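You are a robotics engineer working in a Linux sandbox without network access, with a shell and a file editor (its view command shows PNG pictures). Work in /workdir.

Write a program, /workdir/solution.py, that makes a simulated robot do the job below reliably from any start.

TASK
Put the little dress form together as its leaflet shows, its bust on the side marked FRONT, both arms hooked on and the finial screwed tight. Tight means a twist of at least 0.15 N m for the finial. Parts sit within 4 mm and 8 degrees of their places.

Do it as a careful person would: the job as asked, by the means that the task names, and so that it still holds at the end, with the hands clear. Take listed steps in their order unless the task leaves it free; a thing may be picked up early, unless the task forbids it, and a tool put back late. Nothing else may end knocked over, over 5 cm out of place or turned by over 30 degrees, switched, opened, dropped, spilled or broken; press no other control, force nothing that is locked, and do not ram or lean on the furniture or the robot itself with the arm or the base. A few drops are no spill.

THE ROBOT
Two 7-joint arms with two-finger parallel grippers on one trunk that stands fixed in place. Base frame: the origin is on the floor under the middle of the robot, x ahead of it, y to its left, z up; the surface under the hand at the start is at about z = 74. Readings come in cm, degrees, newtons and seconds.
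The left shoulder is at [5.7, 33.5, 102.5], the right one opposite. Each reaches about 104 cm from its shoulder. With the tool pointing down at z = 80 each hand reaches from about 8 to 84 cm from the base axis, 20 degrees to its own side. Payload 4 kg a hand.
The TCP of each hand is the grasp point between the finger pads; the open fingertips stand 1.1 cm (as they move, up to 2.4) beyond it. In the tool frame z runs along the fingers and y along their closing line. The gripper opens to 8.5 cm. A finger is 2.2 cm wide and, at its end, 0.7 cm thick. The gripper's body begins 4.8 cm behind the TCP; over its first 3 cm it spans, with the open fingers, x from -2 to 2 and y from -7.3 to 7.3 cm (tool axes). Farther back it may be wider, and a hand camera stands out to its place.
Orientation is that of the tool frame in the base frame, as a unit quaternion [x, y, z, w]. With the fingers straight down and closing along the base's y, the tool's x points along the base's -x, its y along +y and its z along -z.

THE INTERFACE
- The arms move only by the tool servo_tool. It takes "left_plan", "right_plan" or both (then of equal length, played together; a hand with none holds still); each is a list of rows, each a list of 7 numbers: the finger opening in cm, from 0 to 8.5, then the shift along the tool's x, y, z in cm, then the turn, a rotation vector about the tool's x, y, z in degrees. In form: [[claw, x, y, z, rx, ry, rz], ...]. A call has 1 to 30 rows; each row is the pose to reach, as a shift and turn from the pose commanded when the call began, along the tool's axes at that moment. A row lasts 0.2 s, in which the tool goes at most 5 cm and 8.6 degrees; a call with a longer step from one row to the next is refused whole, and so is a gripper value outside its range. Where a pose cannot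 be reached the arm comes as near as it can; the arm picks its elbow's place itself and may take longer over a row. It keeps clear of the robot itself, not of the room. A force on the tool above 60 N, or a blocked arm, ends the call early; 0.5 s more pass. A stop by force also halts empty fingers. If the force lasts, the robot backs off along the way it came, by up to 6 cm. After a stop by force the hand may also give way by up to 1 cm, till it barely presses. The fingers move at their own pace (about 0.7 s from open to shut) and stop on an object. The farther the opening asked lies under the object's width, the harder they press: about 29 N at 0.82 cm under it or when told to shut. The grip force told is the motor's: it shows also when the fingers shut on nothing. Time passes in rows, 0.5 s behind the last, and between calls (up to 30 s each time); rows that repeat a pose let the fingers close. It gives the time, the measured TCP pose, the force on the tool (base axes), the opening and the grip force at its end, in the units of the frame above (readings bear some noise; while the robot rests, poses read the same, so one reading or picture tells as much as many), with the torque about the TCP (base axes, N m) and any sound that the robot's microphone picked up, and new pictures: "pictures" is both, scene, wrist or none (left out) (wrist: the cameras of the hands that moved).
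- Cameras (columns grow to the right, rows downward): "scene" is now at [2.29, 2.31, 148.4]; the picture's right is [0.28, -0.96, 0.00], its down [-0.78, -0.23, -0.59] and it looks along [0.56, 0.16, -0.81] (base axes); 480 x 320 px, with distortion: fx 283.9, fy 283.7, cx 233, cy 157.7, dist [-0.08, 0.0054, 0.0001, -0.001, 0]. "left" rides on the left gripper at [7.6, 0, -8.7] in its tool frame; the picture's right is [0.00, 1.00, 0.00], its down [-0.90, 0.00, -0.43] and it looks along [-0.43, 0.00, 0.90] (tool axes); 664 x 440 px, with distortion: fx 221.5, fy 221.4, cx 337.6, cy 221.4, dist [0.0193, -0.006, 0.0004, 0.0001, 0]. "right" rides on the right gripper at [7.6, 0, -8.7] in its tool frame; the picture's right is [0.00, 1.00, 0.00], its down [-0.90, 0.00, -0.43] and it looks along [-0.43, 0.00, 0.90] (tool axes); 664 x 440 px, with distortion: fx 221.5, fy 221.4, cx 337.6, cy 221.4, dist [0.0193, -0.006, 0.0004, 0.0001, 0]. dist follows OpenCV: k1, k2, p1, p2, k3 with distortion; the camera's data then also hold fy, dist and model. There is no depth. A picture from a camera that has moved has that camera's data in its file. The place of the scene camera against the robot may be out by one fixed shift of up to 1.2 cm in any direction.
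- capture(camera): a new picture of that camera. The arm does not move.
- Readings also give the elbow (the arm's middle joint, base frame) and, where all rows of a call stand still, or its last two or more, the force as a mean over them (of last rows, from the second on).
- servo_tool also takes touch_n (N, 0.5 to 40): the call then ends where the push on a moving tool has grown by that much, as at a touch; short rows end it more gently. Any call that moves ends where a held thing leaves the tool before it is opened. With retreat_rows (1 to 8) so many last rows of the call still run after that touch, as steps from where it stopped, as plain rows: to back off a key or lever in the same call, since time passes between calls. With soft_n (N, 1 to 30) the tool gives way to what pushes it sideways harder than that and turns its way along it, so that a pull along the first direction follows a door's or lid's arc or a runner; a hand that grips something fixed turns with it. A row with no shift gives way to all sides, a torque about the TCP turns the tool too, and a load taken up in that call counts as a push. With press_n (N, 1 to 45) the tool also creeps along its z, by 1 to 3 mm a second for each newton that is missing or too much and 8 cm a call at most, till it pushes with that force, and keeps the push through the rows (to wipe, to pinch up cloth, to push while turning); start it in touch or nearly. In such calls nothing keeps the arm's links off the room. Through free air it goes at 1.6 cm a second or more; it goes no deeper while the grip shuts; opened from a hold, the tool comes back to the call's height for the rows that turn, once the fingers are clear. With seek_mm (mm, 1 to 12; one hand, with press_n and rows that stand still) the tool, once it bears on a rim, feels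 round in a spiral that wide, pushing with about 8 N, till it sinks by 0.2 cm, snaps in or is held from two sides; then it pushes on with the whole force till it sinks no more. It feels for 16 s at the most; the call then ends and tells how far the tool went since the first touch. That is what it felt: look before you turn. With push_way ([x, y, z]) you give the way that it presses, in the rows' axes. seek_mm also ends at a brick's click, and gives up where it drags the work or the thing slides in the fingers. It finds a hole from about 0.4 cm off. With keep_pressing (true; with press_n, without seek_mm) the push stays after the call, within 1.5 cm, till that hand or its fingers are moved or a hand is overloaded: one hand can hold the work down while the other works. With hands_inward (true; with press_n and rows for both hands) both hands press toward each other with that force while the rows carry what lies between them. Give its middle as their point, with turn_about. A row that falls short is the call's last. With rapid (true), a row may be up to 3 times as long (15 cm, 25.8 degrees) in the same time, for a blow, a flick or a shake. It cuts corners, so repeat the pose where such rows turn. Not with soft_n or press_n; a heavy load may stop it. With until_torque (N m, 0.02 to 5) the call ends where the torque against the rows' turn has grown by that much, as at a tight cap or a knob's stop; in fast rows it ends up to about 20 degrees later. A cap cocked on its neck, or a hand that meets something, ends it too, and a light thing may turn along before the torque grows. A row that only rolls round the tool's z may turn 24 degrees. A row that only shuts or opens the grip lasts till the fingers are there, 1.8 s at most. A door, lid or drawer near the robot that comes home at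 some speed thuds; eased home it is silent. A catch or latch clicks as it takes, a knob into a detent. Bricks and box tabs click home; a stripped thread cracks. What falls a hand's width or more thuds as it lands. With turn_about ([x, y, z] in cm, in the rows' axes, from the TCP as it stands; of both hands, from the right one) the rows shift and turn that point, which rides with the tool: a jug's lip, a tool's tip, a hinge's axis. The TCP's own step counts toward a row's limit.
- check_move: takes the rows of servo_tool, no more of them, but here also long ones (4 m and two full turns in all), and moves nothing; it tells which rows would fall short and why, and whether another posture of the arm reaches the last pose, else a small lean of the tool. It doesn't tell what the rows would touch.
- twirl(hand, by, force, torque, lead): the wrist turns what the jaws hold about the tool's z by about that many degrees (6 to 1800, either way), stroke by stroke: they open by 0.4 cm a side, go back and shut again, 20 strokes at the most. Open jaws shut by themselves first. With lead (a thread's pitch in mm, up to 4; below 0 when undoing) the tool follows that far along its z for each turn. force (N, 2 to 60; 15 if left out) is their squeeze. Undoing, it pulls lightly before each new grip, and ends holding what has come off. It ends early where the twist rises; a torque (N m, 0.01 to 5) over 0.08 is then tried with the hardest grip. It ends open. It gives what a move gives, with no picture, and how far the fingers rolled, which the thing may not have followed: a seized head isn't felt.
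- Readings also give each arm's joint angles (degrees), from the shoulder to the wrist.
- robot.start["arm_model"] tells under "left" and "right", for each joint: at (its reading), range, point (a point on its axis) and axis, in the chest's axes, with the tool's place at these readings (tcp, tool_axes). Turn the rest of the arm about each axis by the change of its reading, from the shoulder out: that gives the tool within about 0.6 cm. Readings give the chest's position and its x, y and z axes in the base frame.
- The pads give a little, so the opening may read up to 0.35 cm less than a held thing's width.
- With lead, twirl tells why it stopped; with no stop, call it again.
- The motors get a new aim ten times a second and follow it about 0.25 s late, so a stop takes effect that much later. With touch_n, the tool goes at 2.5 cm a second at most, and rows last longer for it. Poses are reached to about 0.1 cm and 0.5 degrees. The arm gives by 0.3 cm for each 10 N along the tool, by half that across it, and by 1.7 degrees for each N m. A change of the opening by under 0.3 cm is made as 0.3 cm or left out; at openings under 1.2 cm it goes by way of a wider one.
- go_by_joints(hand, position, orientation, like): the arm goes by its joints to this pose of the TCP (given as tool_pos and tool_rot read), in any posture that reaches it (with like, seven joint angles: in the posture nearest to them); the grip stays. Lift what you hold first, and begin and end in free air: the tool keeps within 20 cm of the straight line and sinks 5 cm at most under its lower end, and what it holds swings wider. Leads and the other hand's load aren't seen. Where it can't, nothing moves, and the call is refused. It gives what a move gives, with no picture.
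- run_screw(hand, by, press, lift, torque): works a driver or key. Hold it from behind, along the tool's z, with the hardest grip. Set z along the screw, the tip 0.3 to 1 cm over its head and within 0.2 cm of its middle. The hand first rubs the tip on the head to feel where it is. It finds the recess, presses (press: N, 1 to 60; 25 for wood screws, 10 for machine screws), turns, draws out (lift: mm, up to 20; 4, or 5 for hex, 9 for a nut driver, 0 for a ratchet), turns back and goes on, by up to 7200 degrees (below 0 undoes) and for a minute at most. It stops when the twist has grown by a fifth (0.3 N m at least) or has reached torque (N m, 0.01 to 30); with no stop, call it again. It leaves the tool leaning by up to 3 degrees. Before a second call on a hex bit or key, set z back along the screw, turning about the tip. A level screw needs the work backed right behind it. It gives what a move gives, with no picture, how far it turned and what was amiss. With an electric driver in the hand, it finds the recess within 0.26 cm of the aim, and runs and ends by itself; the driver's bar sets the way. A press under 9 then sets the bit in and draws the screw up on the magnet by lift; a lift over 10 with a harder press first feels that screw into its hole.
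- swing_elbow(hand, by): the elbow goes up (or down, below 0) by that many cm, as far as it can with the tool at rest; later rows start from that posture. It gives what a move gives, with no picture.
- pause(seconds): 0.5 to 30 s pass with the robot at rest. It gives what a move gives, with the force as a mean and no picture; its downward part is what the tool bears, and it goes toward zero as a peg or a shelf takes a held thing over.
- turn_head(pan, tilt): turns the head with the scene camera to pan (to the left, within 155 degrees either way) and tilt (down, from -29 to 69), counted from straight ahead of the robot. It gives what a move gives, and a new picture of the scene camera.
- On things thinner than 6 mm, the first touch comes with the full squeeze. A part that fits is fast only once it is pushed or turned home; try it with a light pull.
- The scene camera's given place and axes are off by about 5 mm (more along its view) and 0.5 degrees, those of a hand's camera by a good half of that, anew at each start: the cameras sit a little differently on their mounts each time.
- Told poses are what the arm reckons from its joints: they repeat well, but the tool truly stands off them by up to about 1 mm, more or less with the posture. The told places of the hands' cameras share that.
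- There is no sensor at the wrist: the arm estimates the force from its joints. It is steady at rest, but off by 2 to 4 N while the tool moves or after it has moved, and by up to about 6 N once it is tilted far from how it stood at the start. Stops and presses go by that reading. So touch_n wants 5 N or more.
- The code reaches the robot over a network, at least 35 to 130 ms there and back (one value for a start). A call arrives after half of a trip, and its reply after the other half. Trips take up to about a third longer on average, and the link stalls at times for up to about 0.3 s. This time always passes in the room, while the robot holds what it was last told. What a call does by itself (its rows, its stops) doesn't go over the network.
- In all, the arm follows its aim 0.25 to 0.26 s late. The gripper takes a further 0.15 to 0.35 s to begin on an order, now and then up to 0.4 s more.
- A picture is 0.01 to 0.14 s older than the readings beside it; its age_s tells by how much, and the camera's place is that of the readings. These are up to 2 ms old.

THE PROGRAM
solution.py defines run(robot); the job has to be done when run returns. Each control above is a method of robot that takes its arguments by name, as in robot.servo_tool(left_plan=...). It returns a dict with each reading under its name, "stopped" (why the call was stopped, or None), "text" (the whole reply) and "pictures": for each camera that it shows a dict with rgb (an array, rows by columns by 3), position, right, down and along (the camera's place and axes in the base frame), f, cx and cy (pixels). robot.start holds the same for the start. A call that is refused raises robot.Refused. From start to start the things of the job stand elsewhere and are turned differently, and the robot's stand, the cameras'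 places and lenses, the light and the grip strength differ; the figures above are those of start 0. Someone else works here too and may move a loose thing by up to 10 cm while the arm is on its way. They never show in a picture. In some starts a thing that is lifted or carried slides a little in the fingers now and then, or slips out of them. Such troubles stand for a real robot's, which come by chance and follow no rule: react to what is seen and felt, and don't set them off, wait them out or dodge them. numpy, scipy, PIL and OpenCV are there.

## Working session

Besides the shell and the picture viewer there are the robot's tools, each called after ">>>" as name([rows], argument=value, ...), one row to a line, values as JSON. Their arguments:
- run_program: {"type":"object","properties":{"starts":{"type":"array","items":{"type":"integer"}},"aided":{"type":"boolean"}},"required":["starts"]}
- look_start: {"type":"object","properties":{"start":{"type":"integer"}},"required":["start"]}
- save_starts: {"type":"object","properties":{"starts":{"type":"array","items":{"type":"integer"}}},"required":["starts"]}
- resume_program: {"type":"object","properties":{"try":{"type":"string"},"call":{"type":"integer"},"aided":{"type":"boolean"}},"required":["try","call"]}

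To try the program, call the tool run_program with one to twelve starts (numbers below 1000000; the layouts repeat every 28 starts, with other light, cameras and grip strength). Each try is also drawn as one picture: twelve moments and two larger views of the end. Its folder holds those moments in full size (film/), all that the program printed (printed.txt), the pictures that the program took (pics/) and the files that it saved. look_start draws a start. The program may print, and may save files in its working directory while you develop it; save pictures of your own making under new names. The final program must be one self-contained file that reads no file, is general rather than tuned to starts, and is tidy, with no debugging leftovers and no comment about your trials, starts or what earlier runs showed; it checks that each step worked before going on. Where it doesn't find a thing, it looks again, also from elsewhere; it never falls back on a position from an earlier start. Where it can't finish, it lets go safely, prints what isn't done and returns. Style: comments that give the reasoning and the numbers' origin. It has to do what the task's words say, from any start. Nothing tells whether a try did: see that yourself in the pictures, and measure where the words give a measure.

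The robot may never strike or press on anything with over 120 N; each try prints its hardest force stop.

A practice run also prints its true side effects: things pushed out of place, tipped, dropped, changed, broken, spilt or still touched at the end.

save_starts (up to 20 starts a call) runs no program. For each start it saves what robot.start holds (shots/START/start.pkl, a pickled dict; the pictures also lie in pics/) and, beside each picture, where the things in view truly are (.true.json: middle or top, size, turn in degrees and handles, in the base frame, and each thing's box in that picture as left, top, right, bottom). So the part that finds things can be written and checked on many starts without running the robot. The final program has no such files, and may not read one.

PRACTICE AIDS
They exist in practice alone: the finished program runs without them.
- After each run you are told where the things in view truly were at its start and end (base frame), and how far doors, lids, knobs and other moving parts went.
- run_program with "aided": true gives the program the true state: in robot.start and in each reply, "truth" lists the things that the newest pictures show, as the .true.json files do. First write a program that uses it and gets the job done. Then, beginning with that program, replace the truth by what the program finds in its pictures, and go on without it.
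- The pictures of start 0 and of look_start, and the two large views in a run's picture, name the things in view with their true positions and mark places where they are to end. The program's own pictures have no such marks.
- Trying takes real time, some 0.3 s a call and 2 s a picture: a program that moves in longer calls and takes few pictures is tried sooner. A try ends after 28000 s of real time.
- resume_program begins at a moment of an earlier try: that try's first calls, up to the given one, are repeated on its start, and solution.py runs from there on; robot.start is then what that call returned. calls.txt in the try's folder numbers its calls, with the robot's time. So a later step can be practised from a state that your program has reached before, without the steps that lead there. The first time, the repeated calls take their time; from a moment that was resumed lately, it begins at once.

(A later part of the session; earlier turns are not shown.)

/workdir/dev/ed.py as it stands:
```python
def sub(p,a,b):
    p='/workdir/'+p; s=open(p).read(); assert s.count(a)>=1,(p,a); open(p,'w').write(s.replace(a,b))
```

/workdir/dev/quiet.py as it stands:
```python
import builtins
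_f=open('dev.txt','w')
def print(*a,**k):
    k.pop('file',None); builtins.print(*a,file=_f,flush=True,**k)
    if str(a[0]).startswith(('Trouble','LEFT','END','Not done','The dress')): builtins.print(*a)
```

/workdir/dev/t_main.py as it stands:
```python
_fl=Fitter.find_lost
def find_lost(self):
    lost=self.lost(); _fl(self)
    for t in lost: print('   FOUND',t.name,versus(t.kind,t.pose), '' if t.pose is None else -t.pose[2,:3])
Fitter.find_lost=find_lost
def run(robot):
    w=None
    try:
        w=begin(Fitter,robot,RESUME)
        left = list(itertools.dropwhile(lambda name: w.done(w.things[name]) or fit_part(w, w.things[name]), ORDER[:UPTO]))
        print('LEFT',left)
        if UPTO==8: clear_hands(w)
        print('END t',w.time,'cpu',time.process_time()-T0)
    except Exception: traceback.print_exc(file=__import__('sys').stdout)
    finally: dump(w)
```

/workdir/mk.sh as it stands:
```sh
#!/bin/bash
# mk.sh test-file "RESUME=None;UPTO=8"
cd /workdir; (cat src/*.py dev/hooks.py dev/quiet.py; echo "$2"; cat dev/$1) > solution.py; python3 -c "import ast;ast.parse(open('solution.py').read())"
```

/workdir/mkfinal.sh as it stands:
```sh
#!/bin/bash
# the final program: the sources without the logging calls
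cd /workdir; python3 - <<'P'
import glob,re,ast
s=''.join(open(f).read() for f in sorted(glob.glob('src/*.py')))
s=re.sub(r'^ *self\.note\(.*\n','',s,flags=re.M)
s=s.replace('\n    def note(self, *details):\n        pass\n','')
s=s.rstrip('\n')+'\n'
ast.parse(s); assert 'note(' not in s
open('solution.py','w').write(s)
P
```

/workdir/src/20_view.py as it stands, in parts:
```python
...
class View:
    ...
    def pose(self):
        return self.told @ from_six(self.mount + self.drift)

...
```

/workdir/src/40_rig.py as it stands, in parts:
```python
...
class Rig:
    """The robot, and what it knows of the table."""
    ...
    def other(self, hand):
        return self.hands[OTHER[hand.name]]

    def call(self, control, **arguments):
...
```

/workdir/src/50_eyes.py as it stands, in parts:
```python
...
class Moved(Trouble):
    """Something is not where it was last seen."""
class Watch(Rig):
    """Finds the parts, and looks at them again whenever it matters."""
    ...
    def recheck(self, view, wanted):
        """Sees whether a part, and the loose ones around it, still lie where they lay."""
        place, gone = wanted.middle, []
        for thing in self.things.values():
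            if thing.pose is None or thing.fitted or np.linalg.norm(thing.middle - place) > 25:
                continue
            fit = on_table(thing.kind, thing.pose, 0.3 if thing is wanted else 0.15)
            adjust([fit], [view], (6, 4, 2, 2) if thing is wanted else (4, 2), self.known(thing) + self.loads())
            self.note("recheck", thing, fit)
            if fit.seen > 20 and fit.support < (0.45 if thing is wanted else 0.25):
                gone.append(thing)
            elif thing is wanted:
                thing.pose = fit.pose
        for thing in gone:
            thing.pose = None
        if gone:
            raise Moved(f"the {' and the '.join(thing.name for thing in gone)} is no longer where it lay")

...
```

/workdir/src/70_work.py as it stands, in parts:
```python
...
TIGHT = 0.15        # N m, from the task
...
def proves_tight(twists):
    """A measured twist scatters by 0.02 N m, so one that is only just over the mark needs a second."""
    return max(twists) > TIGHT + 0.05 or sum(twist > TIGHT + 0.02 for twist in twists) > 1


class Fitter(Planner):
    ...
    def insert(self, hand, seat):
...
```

```bash
cd /workdir && for s in 34 38 76 33 82; do grep -a -B1 "\] tighten" runs/030_start$s/dev.txt | head -1; done
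cat > dev/t_twist.py <<'P'
_grip=Rig.grip; _pt=proves_tight; EXTRA=[0]
def grip(self,hand,opening):
    f0,t0=hand.force.copy() if hasattr(hand,'force') else 0,hand.torque.copy()
    _grip(self,hand,opening)
    self.drop=(hand,f0-hand.force,t0-hand.torque)
Rig.grip=grip
_note=Watch.note
def note(self,what,thing,*d):
    if what!='twist': return _note(self,what,thing,*d)
    hand,df,dt=self.drop; r=hand.tool[:3,3]-self.things['finial'].pose[:3,3]
    self.call('capture',camera=self.other(hand).name); t=TRUTH['finial'][0]
    print('TW',f'{dt[2]:.3f} corrected {dt[2]+np.cross(r/100,df)[2]:.3f}','df',df,'dt',dt,'r',r,'finial',t['yaw'],t['centre'],'pole',TRUTH['pole'][0]['yaw'],'gf',self.last[hand.name+'_grasp_force'])
Watch.note=note
def proves_tight(tw):
    if _pt(tw): EXTRA[0]+=1
    return EXTRA[0]>3
P
cat dev/t_main.py >> dev/t_twist.py
```

```text
== state 463: finial
== state 431: finial
== state 410: finial
== state 359: finial
== state 445: finial
```

```bash
cd /workdir && ./mk.sh t_twist.py "RESUME=('030_start34',463);UPTO=8"
```

```text
(no output)
```

>>> resume_program(try="030_start34", call=463, aided=true)

```text
start 34: the program ran to its end; ended at 1011 s after 19 calls; force stops 0; side effects: none; picture: runs/031_start34/film.png
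truly, at the start (base frame, cm): square pole middle [72.7, 25.3, 75.3], turned 53.0 degrees; hip section middle [45.0, 12.6, 76.3], turned 172.0 degrees; waist section middle [46.4, -11.9, 75.3], turned -48.0 degrees; bust section middle [76.0, -9.8, 78.0], turned 25.0 degrees; padded arm middle [49.8, -20.6, 74.7], turned -70.0 degrees; padded arm middle [66.5, -34.0, 74.7], turned -127.0 degrees; neck cap middle [53.4, 3.3, 74.5], turned -53.0 degrees; finial middle [69.6, -25.5, 75.4], turned -153.0 degrees; dress form foot middle [63.5, -10.0, 75.3], turned -90.0 degrees; broken gear middle [59.5, -50.5, 74.6], turned -90.0 degrees; pole holder middle [69.5, 15.0, 75.1], turned -90.0 degrees
truly, at the end (base frame, cm): square pole middle [63.5, -10.0, 86.4], turned 178.0 degrees; hip section middle [63.5, -9.9, 83.3], turned -93.0 degrees; waist section middle [63.5, -9.9, 86.9], turned 88.0 degrees; bust section middle [63.3, -9.9, 92.2], turned -92.0 degrees; padded arm middle [63.7, -5.3, 89.5], turned 88.0 degrees; padded arm middle [63.3, -14.6, 89.5], turned -94.0 degrees; neck cap middle [63.5, -9.9, 96.7], turned -39.0 degrees; finial middle [63.5, -10.0, 99.2], turned 57.0 degrees; dress form foot middle [63.5, -10.0, 75.3], turned -90.0 degrees; pole holder middle [69.5, 15.0, 75.1], turned -90.0 degrees; dress form leaflet middle [92.9, -8.3, 87.3], turned -90.0 degrees
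Traceback (most recent call last):
  File "solution.py", line 2362, in run
    left = list(itertools.dropwhile(lambda name: w.done(w.things[name]) or fit_part(w, w.things[name]), ORDER[:UPTO]))
  File "solution.py", line 2362, in <lambda>
    left = list(itertools.dropwhile(lambda name: w.done(w.things[name]) or fit_part(w, w.things[name]), ORDER[:UPTO]))
                                                                           ~~~~~~~~^^^^^^^^^^^^^^^^^^^
  File "solution.py", line 2210, in fit_part
    fitter.advance(thing)
    ~~~~~~~~~~~~~~^^^^^^^
  File "solution.py", line 2316, in advance
    return _advance(self,thing)
  File "solution.py", line 2175, in advance
    self.tighten()
    ~~~~~~~~~~~~^^
  File "solution.py", line 2298, in g
    return f(self,*a,**k)
  File "solution.py", line 2146, in tighten
    twists = self.run_down(hand, grasp, seat)
  File "solution.py", line 2123, in run_down
    self.note("twist", self.things["finial"], twists[-1], height)
    ~~~~~~~~~^^^^^^^^^^^^^^^^^^^^^^^^^^^^^^^^^^^^^^^^^^^^^^^^^^^^
  File "solution.py", line 2348, in note
    print('TW',f'{dt[2]:.3f} corrected {dt[2]+np.cross(r/100,df)[2]:.3f}','df',df,'dt',dt,'r',r,'finial',t['yaw'],t['centre'],'pole',TRUTH['pole'][0]['yaw'],'gf',self.last[hand.name+'_grasp_force'])
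                                                                                                                                                                  ~~~~~~~~~^^^^^^^^^^^^^^^^^^^^^^^^^^
KeyError: 'right_grasp_force'
```

```bash
cd /workdir && sed -i "s/,'gf',self.last\[hand.name+'_grasp_force'\])/)/" dev/t_twist.py && ./mk.sh t_twist.py "RESUME=('030_start34',463);UPTO=8"
```

```text
(no output)
```

>>> resume_program(try="030_start34", call=463, aided=true)

```text
start 34: the program ran to its end; ended at 1302 s after 146 calls; force stops 0; side effects: none; picture: runs/032_start34/film.png
truly, at the start (base frame, cm): square pole middle [72.7, 25.3, 75.3], turned 53.0 degrees; hip section middle [45.0, 12.6, 76.3], turned 172.0 degrees; waist section middle [46.4, -11.9, 75.3], turned -48.0 degrees; bust section middle [76.0, -9.8, 78.0], turned 25.0 degrees; padded arm middle [49.8, -20.6, 74.7], turned -70.0 degrees; padded arm middle [66.5, -34.0, 74.7], turned -127.0 degrees; neck cap middle [53.4, 3.3, 74.5], turned -53.0 degrees; finial middle [69.6, -25.5, 75.4], turned -153.0 degrees; dress form foot middle [63.5, -10.0, 75.3], turned -90.0 degrees; broken gear middle [59.5, -50.5, 74.6], turned -90.0 degrees; pole holder middle [69.5, 15.0, 75.1], turned -90.0 degrees
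truly, at the end (base frame, cm): square pole middle [63.5, -9.9, 86.4], turned 177.0 degrees; hip section middle [63.5, -9.9, 83.3], turned -94.0 degrees; waist section middle [63.5, -9.9, 86.9], turned 87.0 degrees; bust section middle [63.2, -9.9, 92.2], turned -94.0 degrees; padded arm middle [63.8, -5.3, 89.5], turned 86.0 degrees; padded arm middle [63.2, -14.5, 89.5], turned -94.0 degrees; neck cap middle [63.4, -9.9, 96.7], turned -39.0 degrees; finial middle [63.5, -9.9, 98.6], turned 167.0 degrees; broken gear middle [59.5, -50.5, 74.6], turned -90.0 degrees
LEFT []
END t 1302.3 cpu 4.633019223
```

```bash
cd /workdir; grep -a "^TW\|TEXT" runs/032_start34/dev.txt
```

```text
TW 0.040 corrected 0.041 df [ 0.4 -0.4  7.7] dt [-0.09  0.02  0.04] r [-0.41  0.14  3.26] finial 57.0 [63.5, -10.0, 99.2] pole 178.0
TW 0.020 corrected 0.023 df [-0.3 -0.6  7.3] dt [-0.18 -0.12  0.02] r [-0.43  0.22  3.25] finial -43.0 [63.5, -10.0, 99.2] pole 178.0
TW 0.040 corrected 0.044 df [-0.3 -0.9  9. ] dt [-0.07 -0.1   0.04] r [-0.41  0.2   3.25] finial -142.0 [63.5, -10.0, 99.1] pole 178.0
TW -0.070 corrected -0.065 df [-0.5 -1.   7.9] dt [-0.08 -0.13 -0.07] r [-0.41  0.23  3.15] finial 118.0 [63.5, -10.0, 99.1] pole 178.0
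TW 0.050 corrected 0.052 df [-0.2 -0.4  9. ] dt [-0.1  -0.09  0.05] r [-0.36  0.23  3.15] finial 18.0 [63.5, -9.9, 99.1] pole 178.0
TW 0.060 corrected 0.062 df [-0.2 -0.4  8.8] dt [-0.19 -0.04  0.06] r [-0.36  0.23  3.09] finial -81.0 [63.5, -9.9, 99.1] pole 178.0
TW 0.010 corrected 0.013 df [-0.5 -0.4  9. ] dt [-0.18 -0.01  0.01] r [-0.33  0.24  3.06] finial 180.0 [63.5, -10.0, 99.0] pole 178.0
TW -0.060 corrected -0.056 df [-0.3 -1.   8.6] dt [-0.21 -0.06 -0.06] r [-0.35  0.25  3.03] finial 81.0 [63.5, -9.9, 99.0] pole 178.0
TW 0.030 corrected 0.032 df [ 0.  -0.5  7.3] dt [-0.1  -0.06  0.03] r [-0.41  0.24  2.96] finial -19.0 [63.5, -9.9, 99.0] pole 178.0
TW 0.020 corrected 0.021 df [ 0.  -0.4  7.5] dt [-0.17 -0.05  0.02] r [-0.37  0.25  2.95] finial -119.0 [63.5, -9.9, 98.9] pole 178.0
TW 0.030 corrected 0.033 df [ 0.1 -0.8  7.3] dt [-0.14  0.    0.03] r [-0.35  0.27  2.88] finial 142.0 [63.5, -9.9, 98.9] pole 178.0
TW 0.020 corrected 0.022 df [ 0.  -0.4  7. ] dt [-0.14 -0.06  0.02] r [-0.4   0.25  2.87] finial 42.0 [63.5, -9.9, 98.9] pole 178.0
TW 0.010 corrected 0.011 df [ 0.1 -0.4  7.3] dt [-0.14 -0.01  0.01] r [-0.41  0.29  2.82] finial -57.0 [63.5, -9.9, 98.9] pole 178.0
TW 0.030 corrected 0.033 df [ 0.  -0.8  7.3] dt [-0.18 -0.05  0.03] r [-0.39  0.33  2.8 ] finial -156.0 [63.5, -9.9, 98.8] pole 178.0
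TW 0.020 corrected 0.022 df [ 0.3 -0.7  7.1] dt [-0.16 -0.01  0.02] r [-0.37  0.29  2.74] finial 104.0 [63.5, -9.9, 98.8] pole 178.0
TW 0.020 corrected 0.023 df [-0.1 -0.7  8.2] dt [-0.14  0.01  0.02] r [-0.36  0.28  2.74] finial 5.0 [63.5, -9.9, 98.8] pole 178.0
TW 0.020 corrected 0.024 df [-0.2 -1.   7.4] dt [-0.21 -0.02  0.02] r [-0.37  0.35  2.68] finial -95.0 [63.5, -9.9, 98.7] pole 178.0
TW 0.020 corrected 0.023 df [-0.1 -0.7  8.2] dt [-0.13 -0.02  0.02] r [-0.36  0.32  2.68] finial 166.0 [63.5, -9.9, 98.7] pole 178.0
TW 0.020 corrected 0.023 df [-0.1 -0.7  8.3] dt [-0.17  0.04  0.02] r [-0.35  0.35  2.64] finial 66.0 [63.5, -9.9, 98.7] pole 178.0
TW 0.020 corrected 0.023 df [ 0.1 -0.8  7.2] dt [-0.19  0.    0.02] r [-0.43  0.3   2.6 ] finial -33.0 [63.5, -9.9, 98.7] pole 178.0
TW 0.030 corrected 0.033 df [ 0.  -0.7  7.2] dt [-0.11 -0.02  0.03] r [-0.37  0.28  2.6 ] finial -132.0 [63.5, -9.9, 98.6] pole 177.0
TW 0.340 corrected 0.340 df [ 0.7 -0.6  5.1] dt [-0.16  0.25  0.34] r [-0.43  0.34  2.35] finial 173.0 [63.5, -9.9, 98.6] pole 177.0
TW 0.250 corrected 0.259 df [-1.1 -1.1  2.5] dt [-0.03 -0.21  0.25] r [-0.46  0.37  1.92] finial 170.0 [63.5, -9.9, 98.6] pole 177.0
TW -0.020 corrected -0.014 df [-0.5 -0.8  2.4] dt [ 0.07 -0.08 -0.02] r [-0.56  0.34  1.98] finial 169.0 [63.5, -9.9, 98.6] pole 177.0
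TW 0.350 corrected 0.363 df [ 0.8 -2.8  1.7] dt [ 0.28 -0.11  0.35] r [-0.55  0.33  1.91] finial 167.0 [63.5, -9.9, 98.6] pole 177.0
```

```bash
cd /workdir && python3 - <<'P'
import sys; sys.path.insert(0,'dev')
from ed import sub
sub('src/70_work.py','''    """A measured twist scatters by 0.02 N m, so one that is only just over the mark needs a second."""
    return max(twists) > TIGHT + 0.05 or sum(twist > TIGHT + 0.02 for twist in twists) > 1
''','''    """A measured twist scatters by 0.02 N m, and now and then by 0.1: so one near the mark needs a second."""
    return max(twists) > TIGHT + 0.1 or sum(twist > TIGHT + 0.02 for twist in twists) > 1
''')
sub('src/50_eyes.py','''            raise Moved(f"the {' and the '.join(thing.name for thing in gone)} is no longer where it lay")''',
'''            raise Moved(f"no longer seen in place: {', '.join(thing.name for thing in gone)}")''')
P
./mkfinal.sh && wc solution.py && python3 -m pyflakes solution.py 2>&1 | head; awk 'length>120' solution.py | wc -l; cat src/10_solid.py src/12_hand.py src/22_fit.py src/24_survey.py src/30_chain.py
```

```text
  2233  14445 115438 solution.py
python3.13: No module named pyflakes
0
# ---------------------------------------------------------------- shapes

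FABRIC, WOOD, BRASS, STEEL, DARK, RUBBER, CLOTH = range(7)


class Solid:
    """A thing made of convex pieces, each given as (material, corner points)."""

    def __init__(self, pieces):
        self.pieces = [(material, np.asarray(points, float)) for material, points in pieces]
        self.materials, self.corners = zip(*self.pieces)
        self.planes = [np.unique(ConvexHull(c).equations.round(5), axis=0) for c in self.corners]
        self.centres = np.array([(c.max(0) + c.min(0)) / 2 for c in self.corners])
        self.radii = np.array([np.linalg.norm(c - m, axis=1).max()
                               for c, m in zip(self.corners, self.centres)])
        self.points = np.vstack(self.corners)
        self.middle = (self.points.max(0) + self.points.min(0)) / 2
        self.radius = np.linalg.norm(self.points - self.middle, axis=1).max()

    def distance(self, points, far=5.0, material=None):
        """A lower bound of each point's distance from it (below 0: inside), `far` at the most."""
        out = np.full(len(points), far)
        rows = np.flatnonzero(cdist([self.middle], points)[0] < self.radius + far)
        points = points[rows]
        near = cdist(self.centres, points) < self.radii[:, None] + far
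        for k in np.flatnonzero(near.any(1)):
            if material in (None, self.materials[k]):
                d = (self.planes[k][:, :3] @ points[near[k]].T + self.planes[k][:, 3:]).max(0)
                out[rows[near[k]]] = np.minimum(out[rows[near[k]]], d)
        return out

    def hit(self, origin, rays):
        """How far along each unit ray it is first met (inf: never), and in which material."""
        depth = np.full(len(rays), np.inf)
        material = np.full(len(rays), -1)
        to = self.centres - origin
        near = (to ** 2).sum(1) - (rays @ to.T) ** 2 < self.radii ** 2
        for k in np.flatnonzero(near.any(0)):
            rows = np.flatnonzero(near[:, k])
            normals, offsets = self.planes[k][:, :3], self.planes[k][:, 3]
            slope = rays[rows] @ normals.T
            t = -(normals @ origin + offsets) / np.where(np.abs(slope) < 1e-9, 1e-9, slope)
            enter = np.where(slope <= -1e-9, t, -np.inf).max(1)
            leave = np.where(slope > -1e-9, t, np.inf).min(1)
            first = (enter < leave) & (enter > 0) & (enter < depth[rows])
            depth[rows[first]] = enter[first]
            material[rows[first]] = self.materials[k]
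        return depth, material

    def skin(self):
        """Points all over its surface: 0.4 cm apart on a part, 0.8 cm on anything larger."""
        pitch, points = 0.4 if self.radius < 12.5 else 0.8, []
        for corners in self.corners:
            for a, b, c in corners[ConvexHull(corners).simplices]:
                n = int(max(map(np.linalg.norm, (a - b, b - c, c - a))) / pitch) + 1
                i, j = np.triu_indices(n + 1)
                points.append(a + np.outer(i / n, b - a) + np.outer(1 - j / n, c - a))
        points = np.vstack(points)
        return points[np.unique(np.round(points / pitch), axis=0, return_index=True)[1]]


def skins(things):
    """Points all over these (solid, pose) pairs."""
    return np.vstack([np.zeros((0, 3))] + [put(pose, solid.skin) for solid, pose in things])


def around(points, others, margin):
    """Those points that lie within a margin of the box round some others."""
    low, high = others.min(0) - margin, others.max(0) + margin
    for axis in (2, 1, 0):
        points = points[(points[:, axis] > low[axis]) & (points[:, axis] < high[axis])]
    return points


def box(x, y, z):
    """Corners of a box, from the two ends along each axis."""
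    return np.array(list(itertools.product(x, y, z)), float)


def ring(z, rx, ry=None, power=2.0, count=32):
    """A level circle or superellipse."""
    t = np.arange(count) * 2 * np.pi / count
    x, y = (np.sign(w) * np.abs(w) ** (2 / power) for w in (np.cos(t), np.sin(t)))
    return np.c_[rx * x, (rx if ry is None else ry) * y, np.full(count, z)]


def square(z, half):
    return box((-half, half), (-half, half), (z,))


def stack(material, rings, breaks=()):
    """Pieces through a row of rings, cut at `breaks`, where the outline bends inwards."""
    cuts = [0, *breaks, len(rings) - 1]
    return [(material, np.vstack(rings[a:b + 1])) for a, b in zip(cuts, cuts[1:])]


def turned(material, profile, breaks=(), count=32):
    """A body of revolution, from its (height, radius) pairs."""
    return stack(material, [ring(z, r, count=count) for z, r in profile], breaks)


def hole(outline):
    """The dark mouth of a hole, as a film on the face that it is in."""
    return [(DARK, np.vstack([outline - 0.004 * UP, outline + 0.004 * UP]))]


# ---------------------------------------------------------------- the hand

PAD = 1.1       # half a finger's width
OPEN = 8.5


def fingertip(opening):
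    """How far the tips stand beyond the TCP: they swing on 5.7 cm links, from 1.1 (open) to 2.4."""
    return 2.42 - 5.5 * (1 - np.sqrt(1 - ((opening / 2 - 0.48) / 5.715) ** 2))


def pads(opening):
    tip, half = fingertip(opening), opening / 2
    return [(RUBBER, np.vstack([box((-PAD, PAD), (s * half, s * (half + 0.7)), (tip - 3.75, tip - 0.3)),
                                box((-0.95, 0.95), (s * half, s * (half + 0.5)), (tip,))])) for s in (-1, 1)]


@functools.lru_cache(maxsize=None)
def hand_shape(opening, with_pads=True, with_camera=True):
    """The hand in its tool frame, as measured in side views taken by the other hand."""
    tip, half = fingertip(opening), opening / 2
    pieces = [box((-2, 2), (-2, 2), (-4.8,)), box((-2, 2), (-4.1, 4.1), (-8, -10))]
    pieces = [np.vstack(pieces), box((-5.2, -3), (-1.8, 1.8), (-11.8, -8.2)),
              np.vstack([ring(-9.9, 3.8, count=12), ring(-22, 3.9, count=12)])]
    if with_camera:
        pieces += [np.vstack([box((6.3, 9.5), (-1.5, 1.5), (-9.2, -10.6)), box((7, 8.6), (-1.5, 1.5), (-8.2, -11.4)),
                              box((3.5,), (-0.6, 0.6), (-12.3,))]), box((3.5, 7.6), (-4.7, 4.7), (-16.5, -12.8))]
    for s in (-1, 1):
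        backing = box((-0.95, 0.95), (s * (half + 0.6), s * (half + 1.25)), (tip - 3.75, tip - 0.6))
        joint = box((-1.75, 1.75), (s * (half + 0.15), s * (half + 1.5)), (tip - 5.0, tip - 3.8))
        corner = box((-1.5, 1.5), (s * (half + 3.0),), (tip - 5.5, tip - 4.3))
        knuckle = box((-1.95, 1.95), (s * 0.7, s * 2.0), (-7.9,))
        elbow = box((-1.5, 1.5), (s * 3.5, s * 6.7), (-6.3 - 0.2 * opening, -7.0 - 0.25 * opening))
        pieces += [backing, np.vstack([joint, corner]), np.vstack([joint * (1.1, 1, 1), knuckle]),
                   np.vstack([corner, corner - (0, s * 1.2, 0), elbow])]
    return Solid([(RUBBER, p) for p in pieces] + (pads(opening) if with_pads else []))


def hand_at(opening, **kinds):
    return hand_shape(round(float(np.clip(opening, 0, OPEN + 0.1)), 1), **kinds)


# ---------------------------------------------------------------- fitting shapes to pictures

class Fit:
    """A solid whose pose is sought near `pose`.

    It may shift along and turn about the axes of the frame `about`, by `slack` (six standard
    deviations). `support` is then the share of its outline that was found where it belongs,
    `seen` the length of that outline in sample points.
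    """

    def __init__(self, solid, pose, about, slack):
        self.solid, self.start, self.about = solid, clean(pose), clean(about)
        self.slack = np.asarray(slack, float)
        self.change = np.zeros(6)
        self.support, self.seen = 0.0, 0

    @property
    def pose(self):
        return self.about @ from_six(self.change) @ inv(self.about) @ self.start


EDGE_NOISE = 2.0    # px; far above the true scatter, since neighbouring points err together
MOUNT_SLACK = np.array([0.3, 0.3, 0.5, 0.35, 0.35, 0.35])   # how far off a hand's camera may be told
DRIFT_SLACK = np.array([0.12, 0.12, 0.12, 0.1, 0.1, 0.1])   # and how far one arm from the other


def edge_rows(view, solid, pose, others, reach):
    """Outline points in the base frame, their misses and weights, and the miss per cm of shift."""
    found = outline(view, solid, pose, others)
    points, normal = put(pose, found[:, :3]), found[:, 3:5]
    if not len(points):
        return points, np.zeros(0), np.zeros(0), points
    miss, weight = find_edges(view, view.project(points)[0], normal, found[:, 5], reach)
    seen = put(inv(view.pose), points)
    slope = np.c_[normal, -(normal * seen[:, :2]).sum(1) / seen[:, 2]] * view.focus[0] / seen[:, 2:]
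    return points, miss, weight, slope @ view.pose[:3, :3].T


def pad_rows(view, reach):
    """The same for the finger pads of the hand that took the picture. Only the rest of that hand can hide them."""
    own = copy.copy(view)
    own.hides = [(hand_at(view.opening, with_pads=False, with_camera=False), view.tool)]
    return edge_rows(own, Solid(pads(view.opening)), view.tool, (), reach)


def motion_columns(frame, points, slope):
    """The change of the misses with a shift along and a turn about the axes of `frame`."""
    slope = slope @ frame[:3, :3]
    return np.c_[slope, np.radians(np.cross(put(inv(frame), points), slope))]


def adjust(fits, views, reaches, others=(), mounts=(), drifts=()):
    """Moves the fits, and these mounts and drifts, till the outlines lie on the pictures' edges.

    One round for each of `reaches`, the distance in px within which edges are sought. For a
    mount the open finger pads count too: they tie the camera to the hand.
    """
    cameras = [*mounts, *drifts]
    count = len(fits) + len(cameras)
    slack = np.concatenate([fit.slack for fit in fits] + [MOUNT_SLACK] * len(mounts) + [DRIFT_SLACK] * len(drifts))
    for reach in reaches:
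        blocks, misses, weights, owners = [], [], [], []
        for view in views:
            own = [k for k, camera in enumerate(cameras, len(fits)) if camera is view.mount or camera is view.drift]
            for k in range(-1 if own and mounts else 0, len(fits)):
                if k < 0:
                    points, miss, weight, slope = pad_rows(view, reach)
                else:
                    rest = [(f.solid, f.pose) for f in fits if f is not fits[k]]
                    points, miss, weight, slope = edge_rows(view, fits[k].solid, fits[k].pose, [*rest, *others], reach)
                block = np.zeros((len(miss), count, 6))
                if k >= 0:
                    block[:, k] = motion_columns(fits[k].about @ shift(*fits[k].change[:3]), points, slope)
                if own:
                    block[:, own[0]] = -motion_columns(view.pose, points, slope)
                blocks.append(block.reshape(len(miss), 6 * count))
                misses.append(miss)
                weights.append(weight)
                owners.append(np.full(len(miss), k))
        slopes, miss, weight, owner = map(np.concatenate, (blocks, misses, weights, owners))
        now = np.concatenate([fit.change for fit in fits] + cameras)
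        step = np.zeros(6 * count)
        for width in np.geomspace(reach, max(0.6, 0.22 * reach), 6):      # ever harder on stray edges
            w = weight / (1 + ((miss - slopes @ step) / width) ** 2) ** 2 / EDGE_NOISE ** 2
            step = np.linalg.solve(slopes.T @ (slopes * w[:, None]) + np.diag(slack ** -2),
                                   slopes.T @ (w * miss) - now / slack ** 2)
        good = (np.abs(miss - slopes @ step) < 1.0) & (weight > 0.25)
        for k, fit in enumerate(fits):
            fit.change += step[6 * k:6 * k + 6]
            fit.seen = int((owner == k).sum())
            fit.support = good[owner == k].sum() / (fit.seen + 3)
        for k, camera in enumerate(cameras, len(fits)):
            camera += step[6 * k:6 * k + 6]


def on_table(kind, pose, loose=1.0, solid=None):
    """A fit for a part on the table. Long parts may lie rolled, or with an end on something."""
    solid = solid or SHAPES[kind]
    middle = put(pose, solid.middle)
    spin = 12 * loose if SYMMETRY[kind] else 0.01
    if abs(pose[2, 2]) > 0.95:
        return Fit(solid, pose, shift(*middle), [loose, loose, 0.05, 0.05, 0.05, spin])
    about = shift(*middle) @ turn(z=heading(pose[:3, 2]))
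    roll, pitch = {"pole": (0.5, 1.5), "arm": (3, 1.5), "finial": (0.01, 6)}.get(kind, (3, 4))
    return Fit(solid, pose, about, [loose, loose, 0.2 * loose, roll, pitch, 12 * loose])


def better_reversed(solid, pose, views, others):
    """By how much the support of a part with a front grows if it is taken to face the other way."""
    fits = [Fit(solid, pose @ turn(z=spin), pose, (0.15, 0.15, 0.1, 1, 1, 2)) for spin in (0, 180)]
    for fit in fits:
        adjust([fit], views, (4, 3, 2), others)
    return fits[1].support - fits[0].support


# ---------------------------------------------------------------- finding things on the table

CELL = 0.4
GRID_X, GRID_Y = np.arange(26, 100, CELL), np.arange(-76, 72, CELL)
PART_LEVELS = (0.6, 1.5, 2.2, 3.8, 5.5, 7.4)        # heights over the table at which shapes are compared
LEVELS = (0.0, *PART_LEVELS, 10, 13, 16, 20)


class Hull:
    """What the views show of the space over the table, level by level.

    A place is empty if any view sees the table's colour through it. `full` is 1 elsewhere,
    `looks[material]` tells how much a place looks like that material in the views that see it.
    """

    def __init__(self, views, table, screens=()):
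        self.table = table
        x, y = np.meshgrid(GRID_X, GRID_Y, indexing="ij")
        self.places = np.stack([np.stack([x, y, np.full_like(x, table + h)], -1) for h in LEVELS])
        shape = self.places.shape[:3]
        self.full, self.count, looks = np.ones(shape), np.zeros(shape), np.zeros((4, *shape))
        for view in views:
            relative = cv2.GaussianBlur(view.rgb, (0, 0), 0.8) / view.cloth
            layers = np.dstack([resemblance(relative, m) for m in (FABRIC, WOOD, BRASS, STEEL, CLOTH)])
            layers[..., 4] = cv2.erode(cv2.GaussianBlur(layers[..., 4], (0, 0), 0.7), np.ones((2, 2)))
            pixels, inside = view.project(self.places)
            column, row = np.round(pixels[inside]).astype(int).T
            inside[inside] = free = ~covered(view, [*view.hides, *screens], 4)[row, column]
            values = layers[row[free], column[free]]
            self.full[inside] = np.minimum(self.full[inside], 1 - values[:, 4])
            looks[:, inside] += values[:, :4].T
            self.count[inside] += 1
        self.looks = looks / np.maximum(self.count, 1)

    def near(self, solid, pose, margin):
        """The cells over which a solid lies, or comes within `margin` of."""
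        mask = np.ones(self.full.shape[1:], bool)
        i, j = np.round((put(pose, solid.skin)[:, :2] - (GRID_X[0], GRID_Y[0])) / CELL).astype(int).T
        mask[i.clip(0, len(GRID_X) - 1), j.clip(0, len(GRID_Y) - 1)] = False
        return ndimage.distance_transform_edt(mask) * CELL <= margin

    def matches(self, kind, down, allowed, taken):
        """The likeliest poses of a part that rests one way up, with its middle over `allowed` cells.

        A pose scores for cells inside the shape that are full and of the right material, and
        loses for full cells just around it. Cells that are `taken` by other parts do neither.
        """
        solid, found = SHAPES[kind], []
        rows, columns = (np.flatnonzero(allowed.any(axis)) for axis in (1, 0))
        if not len(rows):
            return []
        half = int(solid.radius / CELL) + 5
        window = np.s_[max(0, rows[0] - half):rows[-1] + half, max(0, columns[0] - half):columns[-1] + half]
        span = np.arange(-half, half + 1) * CELL
        full = (self.full * (self.count > 0) * ~taken)[(slice(None), *window)].astype(np.float32)
        rest, pairs, inner, outer = resting(kind, down), [], 0, 0
        for level, h in enumerate(PART_LEVELS, 1):
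            points = put(inv(rest), np.array(list(itertools.product(span, span, [h]))))
            distance = solid.distance(points).reshape(len(span), -1)
            if distance.min() > 0:
                continue
            for material in set(solid.materials) - {DARK}:
                inside = solid.distance(points, material=material).reshape(distance.shape) <= 0.05
                if inside.any():
                    pairs.append((full[level] * (0.3 + 0.7 * self.looks[material, level][window]), inside, True))
                    inner += inside.sum()
            around = (ndimage.distance_transform_edt(distance > 0.05) * CELL - 1.0) ** 2 < 0.25
            pairs.append((full[level], around, False))
            outer += around.sum()
        period = 360 if down != STANDING else SYMMETRY[kind] or 1
        for yaw in np.arange(0, period, 4 if kind == "pole" else 12):
            spin = cv2.getRotationMatrix2D((half, half), float(yaw), 1.0)
            score = sum(cv2.filter2D(image.astype(np.float32), -1,
                                     cv2.warpAffine(mask.astype(np.float32), spin, mask.shape), borderType=0)
                        / (inner if inside else -1.6 * outer) for image, mask, inside in pairs)
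            score = np.where(allowed[window], score, -1)
            for _ in range(2):
                i, j = np.unravel_index(score.argmax(), score.shape)
                place = self.places[0][window][i, j]
                found.append((float(score[i, j]), shift(*place) @ turn(z=yaw) @ rest))
                score[max(0, i - 6):i + 7, max(0, j - 6):j + 7] = -1
        best = []
        for score, pose in sorted(found, key=lambda f: -f[0]):
            if score > 0.15 and len(best) < 6 and all(
                    np.linalg.norm(put(pose, solid.middle) - put(p, solid.middle)) > 2 or gap(pose, p)[1] > 40
                    for _, p in best):
                best.append((score, pose))
        return best


def covered(view, things, margin):
    """The pixels that these solids cover, or come within `margin` px of."""
    mask = np.zeros(view.rgb.shape[:2], np.uint8)
    for solid, pose in things:
        for corners in solid.corners:
            seen = put(inv(view.pose) @ pose, corners)
            if (seen[:, 2] > 0.3).sum() > 2:
                flat = seen[:, :2] / np.maximum(seen[:, 2:], 0.3)
                pixels = flat * view.focus + view.centre        # the lens bends by less than the margin
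                cv2.fillConvexPoly(mask, cv2.convexHull(np.round(pixels).astype(np.int32)), 1)
    return cv2.dilate(mask, np.ones((2 * margin + 1,) * 2, np.uint8)) > 0


def best_views(views, point, count):
    """The views that show a place largest and clear of the hands."""
    def remoteness(view):
        pixel, inside = view.project(point[None], border=12)
        if not inside[0] or view.cast(view.to_flat(pixel), view.hides)[0][0] < np.inf:
            return np.inf
        sight = point - view.pose[:3, 3]
        return np.linalg.norm(sight) / (0.5 + max(0, -unit(sight)[2]))
    return [view for view in sorted(views, key=remoteness)[:count] if remoteness(view) < np.inf]


def search(kind, solid, hull, views, allowed, others, fallen=()):
    """The best pose of a part among the hull's matches, or None if none is borne out by its edges.

    It is sought in its usual rests, and in the less likely ones `fallen`.
    """
    taken = np.zeros_like(allowed)
    for other in others:
        taken |= hull.near(*other, 0.3)
    best, best_score = None, 0
    matches = [(score, pose, 0.04 * (down in fallen)) for down in (*RESTS[kind], *fallen)
               for score, pose in hull.matches(kind, down, allowed & ~taken, taken)]
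    for score, pose, doubt in matches:
        fit = on_table(kind, pose, solid=solid)
        seeing = best_views(views, put(pose, fit.solid.middle), 3)
        if seeing and score > 0.6 * max(match[0] for match in matches):
            adjust([fit], seeing, (6, 4, 3, 2), others)
            if fit.support > 0.45 and fit.support + 0.5 * score - doubt > best_score:
                best, best_score = fit.pose, fit.support + 0.5 * score - doubt
    if best is not None and kind in FRONTED and best[2, 2] > 0.95 and better_reversed(solid, best, views, others) > 0:
        return best @ turn(z=180)
    return best


class Room:
    """The table's height and bounds, and whatever stands on it that is not of the kit."""

    LEAFLET_SLOPE = np.radians(55)      # the leaflets lean back at 52 degrees to the table

    def __init__(self, hull):
        self.table = hull.table
        blocked = ndimage.median_filter(hull.full[0], (9, 1)) > 0.5
        columns = blocked[(GRID_X > 35) & (GRID_X < 72)].mean(0)
        self.left = min(GRID_Y[(columns > 0.9) & (GRID_Y > 30)], default=GRID_Y[-1])
        # The free table ends at `back`, for each y. What juts out of a leaflet's foot for less than
        # 12 cm is a part that stands close to it. A leaflet counts 2 cm wider on each side.
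        back = GRID_X[-1] - CELL * np.logical_and.accumulate(blocked[::-1]).sum(0)
        self.back = ndimage.minimum_filter1d(ndimage.grey_closing(back.clip(78), 31), 11)
        self.cells = (GRID_X[:, None] > 30) & (GRID_X[:, None] < np.minimum(self.back, 94)) & (GRID_Y < self.left - 1.5)
        self.clutter = np.zeros((0, 3))

    def note_clutter(self, hull, parts):
        """Keeps what is full in the hull and is no known part, as points to stay clear of.

        No part is sought there later on, so that none of those things is taken for one.
        """
        strange = self.cells & (GRID_X[:, None] < self.back - 0.8)
        for solid, pose in parts:
            strange &= ~hull.near(solid, pose, 1.7)
        self.cells &= ~ndimage.binary_opening((hull.full[0] > 0.6) & strange, np.ones((5, 5)))
        full = np.logical_and.accumulate(hull.full[1:] > 0.6, axis=0) & strange
        full &= ndimage.binary_opening(full[0], np.ones((3, 3)))
        rim = full & ~ndimage.binary_erosion(full, np.ones((3, 5, 5)), border_value=0)
        rim[:, ::2] = rim[:, :, ::2] = False
        points = hull.places[1:][rim]
        self.clutter = np.vstack([points, points + 0.7 * UP])

    def distance(self, points):
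        """Of each point: the distance from the table, and from the wall and the leaflets."""
        x, y, z = np.moveaxis(points, -1, 0)
        slope = self.LEAFLET_SLOPE
        behind = (np.interp(y, GRID_Y, self.back) - x) * np.sin(slope) + (z - self.table) * np.cos(slope)
        return z - self.table, np.minimum(behind, self.left - y)


# ---------------------------------------------------------------- the arms' joints

class Chain:
    """The kinematics of one arm, from robot.start["arm_model"]."""

    def __init__(self, start, hand):
        model, axes, chest = start["arm_model"][hand], np.array(start["chest axes"]), start["chest position"]
        self.side, self.zero = SIDE[hand], np.array(model["at"])
        self.low, self.high = np.array(model["range"]).T
        self.points = np.array(model["point"]) @ axes + chest
        self.axes = np.array([unit(a) for a in np.array(model["axis"]) @ axes])
        self.tool = shift(*(np.array(model["tcp"]) @ axes + chest))
        self.tool[:3, :3] = Rotation.from_matrix((np.array(model["tool_axes"]) @ axes).T).as_matrix()
        self.cross = np.array([np.cross(np.eye(3), a) for a in self.axes])
        self.wrist = put(inv(self.tool), self.points[5])

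    def forward(self, joints):
        """For rows of joint angles: the tool's poses, and the joints' points and axes."""
        angles = np.radians(np.atleast_2d(joints) - self.zero)[..., None, None]
        turns = np.eye(3) + np.sin(angles) * self.cross + (1 - np.cos(angles)) * (self.cross @ self.cross)
        pose, points, axes = np.tile(np.eye(4), (len(turns), 1, 1)), [], []
        for k in range(7):
            points.append(pose[:, :3, :3] @ self.points[k] + pose[:, :3, 3])
            axes.append(pose[:, :3, :3] @ self.axes[k])
            pose[:, :3, :3] = pose[:, :3, :3] @ turns[:, k]
            pose[:, :3, 3] = points[k] - pose[:, :3, :3] @ self.points[k]
        return pose @ self.tool, np.stack(points, 1), np.stack(axes, 1)

    def solve(self, goal, seeds, rounds):
        """Joint angles that reach a pose with the least motion from each seed, as the arm does."""
        joints = np.array(seeds, float, ndmin=2)
        for _ in range(rounds):
            poses, points, axes = self.forward(joints)
            turning = Rotation.from_matrix(goal[:3, :3] @ poses[:, :3, :3].transpose(0, 2, 1)).as_rotvec()
            error = np.c_[goal[:3, 3] - poses[:, :3, 3], 30 * turning]      # a radian weighs as 30 cm
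            if np.abs(error).max() < 0.01:
                break
            slopes = np.concatenate([np.cross(axes, poses[:, None, :3, 3] - points), 30 * axes], 2)
            step = np.degrees(slopes @ np.linalg.solve(slopes.transpose(0, 2, 1) @ slopes + 2 * np.eye(6),
                                                       error[..., None]))[..., 0]
            joints += step * np.minimum(1, 35 / (np.abs(step).max(1, keepdims=True) + 1e-9))
            joints[:, 1::2] = joints[:, 1::2].clip(self.low[1::2], self.high[1::2])
        return joints, np.linalg.norm(error, axis=1) < 0.08

    def strain(self, goal):
        """A quick guess of how awkward a pose is, from the wrist's place; inf if out of reach.

        Upper arm and forearm span 73.5 cm. A hand that points back at its own shoulder is awkward.
        """
        line = put(goal, self.wrist) - self.points[1]
        span = np.linalg.norm(line)
        if not 30 < span < 72.6:
            return np.inf
        return ((max(0, span - 66) / 5) ** 2 + (max(0, 42 - span) / 8) ** 2
                + (max(0, angle(line, goal[:3, 2]) - 100) / 20) ** 2)

    def postures(self, goal):
        """Postures that reach a pose with the elbow up and the wrist bent the usual way, best first."""
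        line = put(goal, self.wrist) - self.points[1]
        seeds = np.array([[-self.side * heading(line) + 0.7 * swing, 40, swing, 75, roll, 65, 0]
                          for swing in (-50, -20, 15) for roll in (-70, 0, 70)])
        tools = self.forward(seeds)[0]
        seeds[:, 6] = [np.degrees(np.arctan2(t[:3, 1] @ goal[:3, 0] - t[:3, 0] @ goal[:3, 1],
                                             t[:3, 0] @ goal[:3, 0] + t[:3, 1] @ goal[:3, 1])) for t in tools]
        seeds[:, 6] *= np.sign(self.axes[6] @ self.tool[:3, 2])
        joints, reached = self.solve(goal, seeds, 25)
        joints[:, ::2] = (joints[:, ::2] + 180) % 360 - 180
        joints = joints[reached & (joints[:, 5] > 12) & (np.abs(joints[:, 4]) < 150) & self.within(joints)]
        room = np.minimum(joints - self.low, self.high - joints)
        cost = (((np.maximum(0, 35 - room) / 15) ** 2).sum(1) + ((joints[:, 2] + 20) / 45) ** 2
                + (joints[:, 4] / 120) ** 2 + (np.maximum(0, 35 - joints[:, 5]) / 15) ** 2)
        return joints[np.argsort(cost)]

    def within(self, joints):
        return (np.minimum(joints - self.low, self.high - joints) > (4, 4, 4, 7, 4, 2, 5)).all(-1)

    def follow(self, joints, poses):
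        """The postures along a row of poses, or None if a joint runs out on the way."""
        path = []
        for pose in poses:
            (joints,), (reached,) = self.solve(pose, joints, 8)
            if not (reached and self.within(joints)):
                return None
            path.append(joints)


def between(start, goal, step=4.0, twist=8.0):
    """Poses along the straight way to a goal, at most `step` cm and `twist` degrees apart."""
    change = six(inv(start) @ goal)
    count = max(1, int(np.ceil(max(np.linalg.norm(change[:3]) / step, np.linalg.norm(change[3:]) / twist))))
    return [start @ from_six(change * k / count) for k in range(1, count + 1)]


def through(poses, step=4.0, twist=8.0):
    """The first pose, and those along the straight ways on through all the others."""
    return [poses[0]] + [pose for a, b in zip(poses, poses[1:]) for pose in between(a, b, step, twist)]
```

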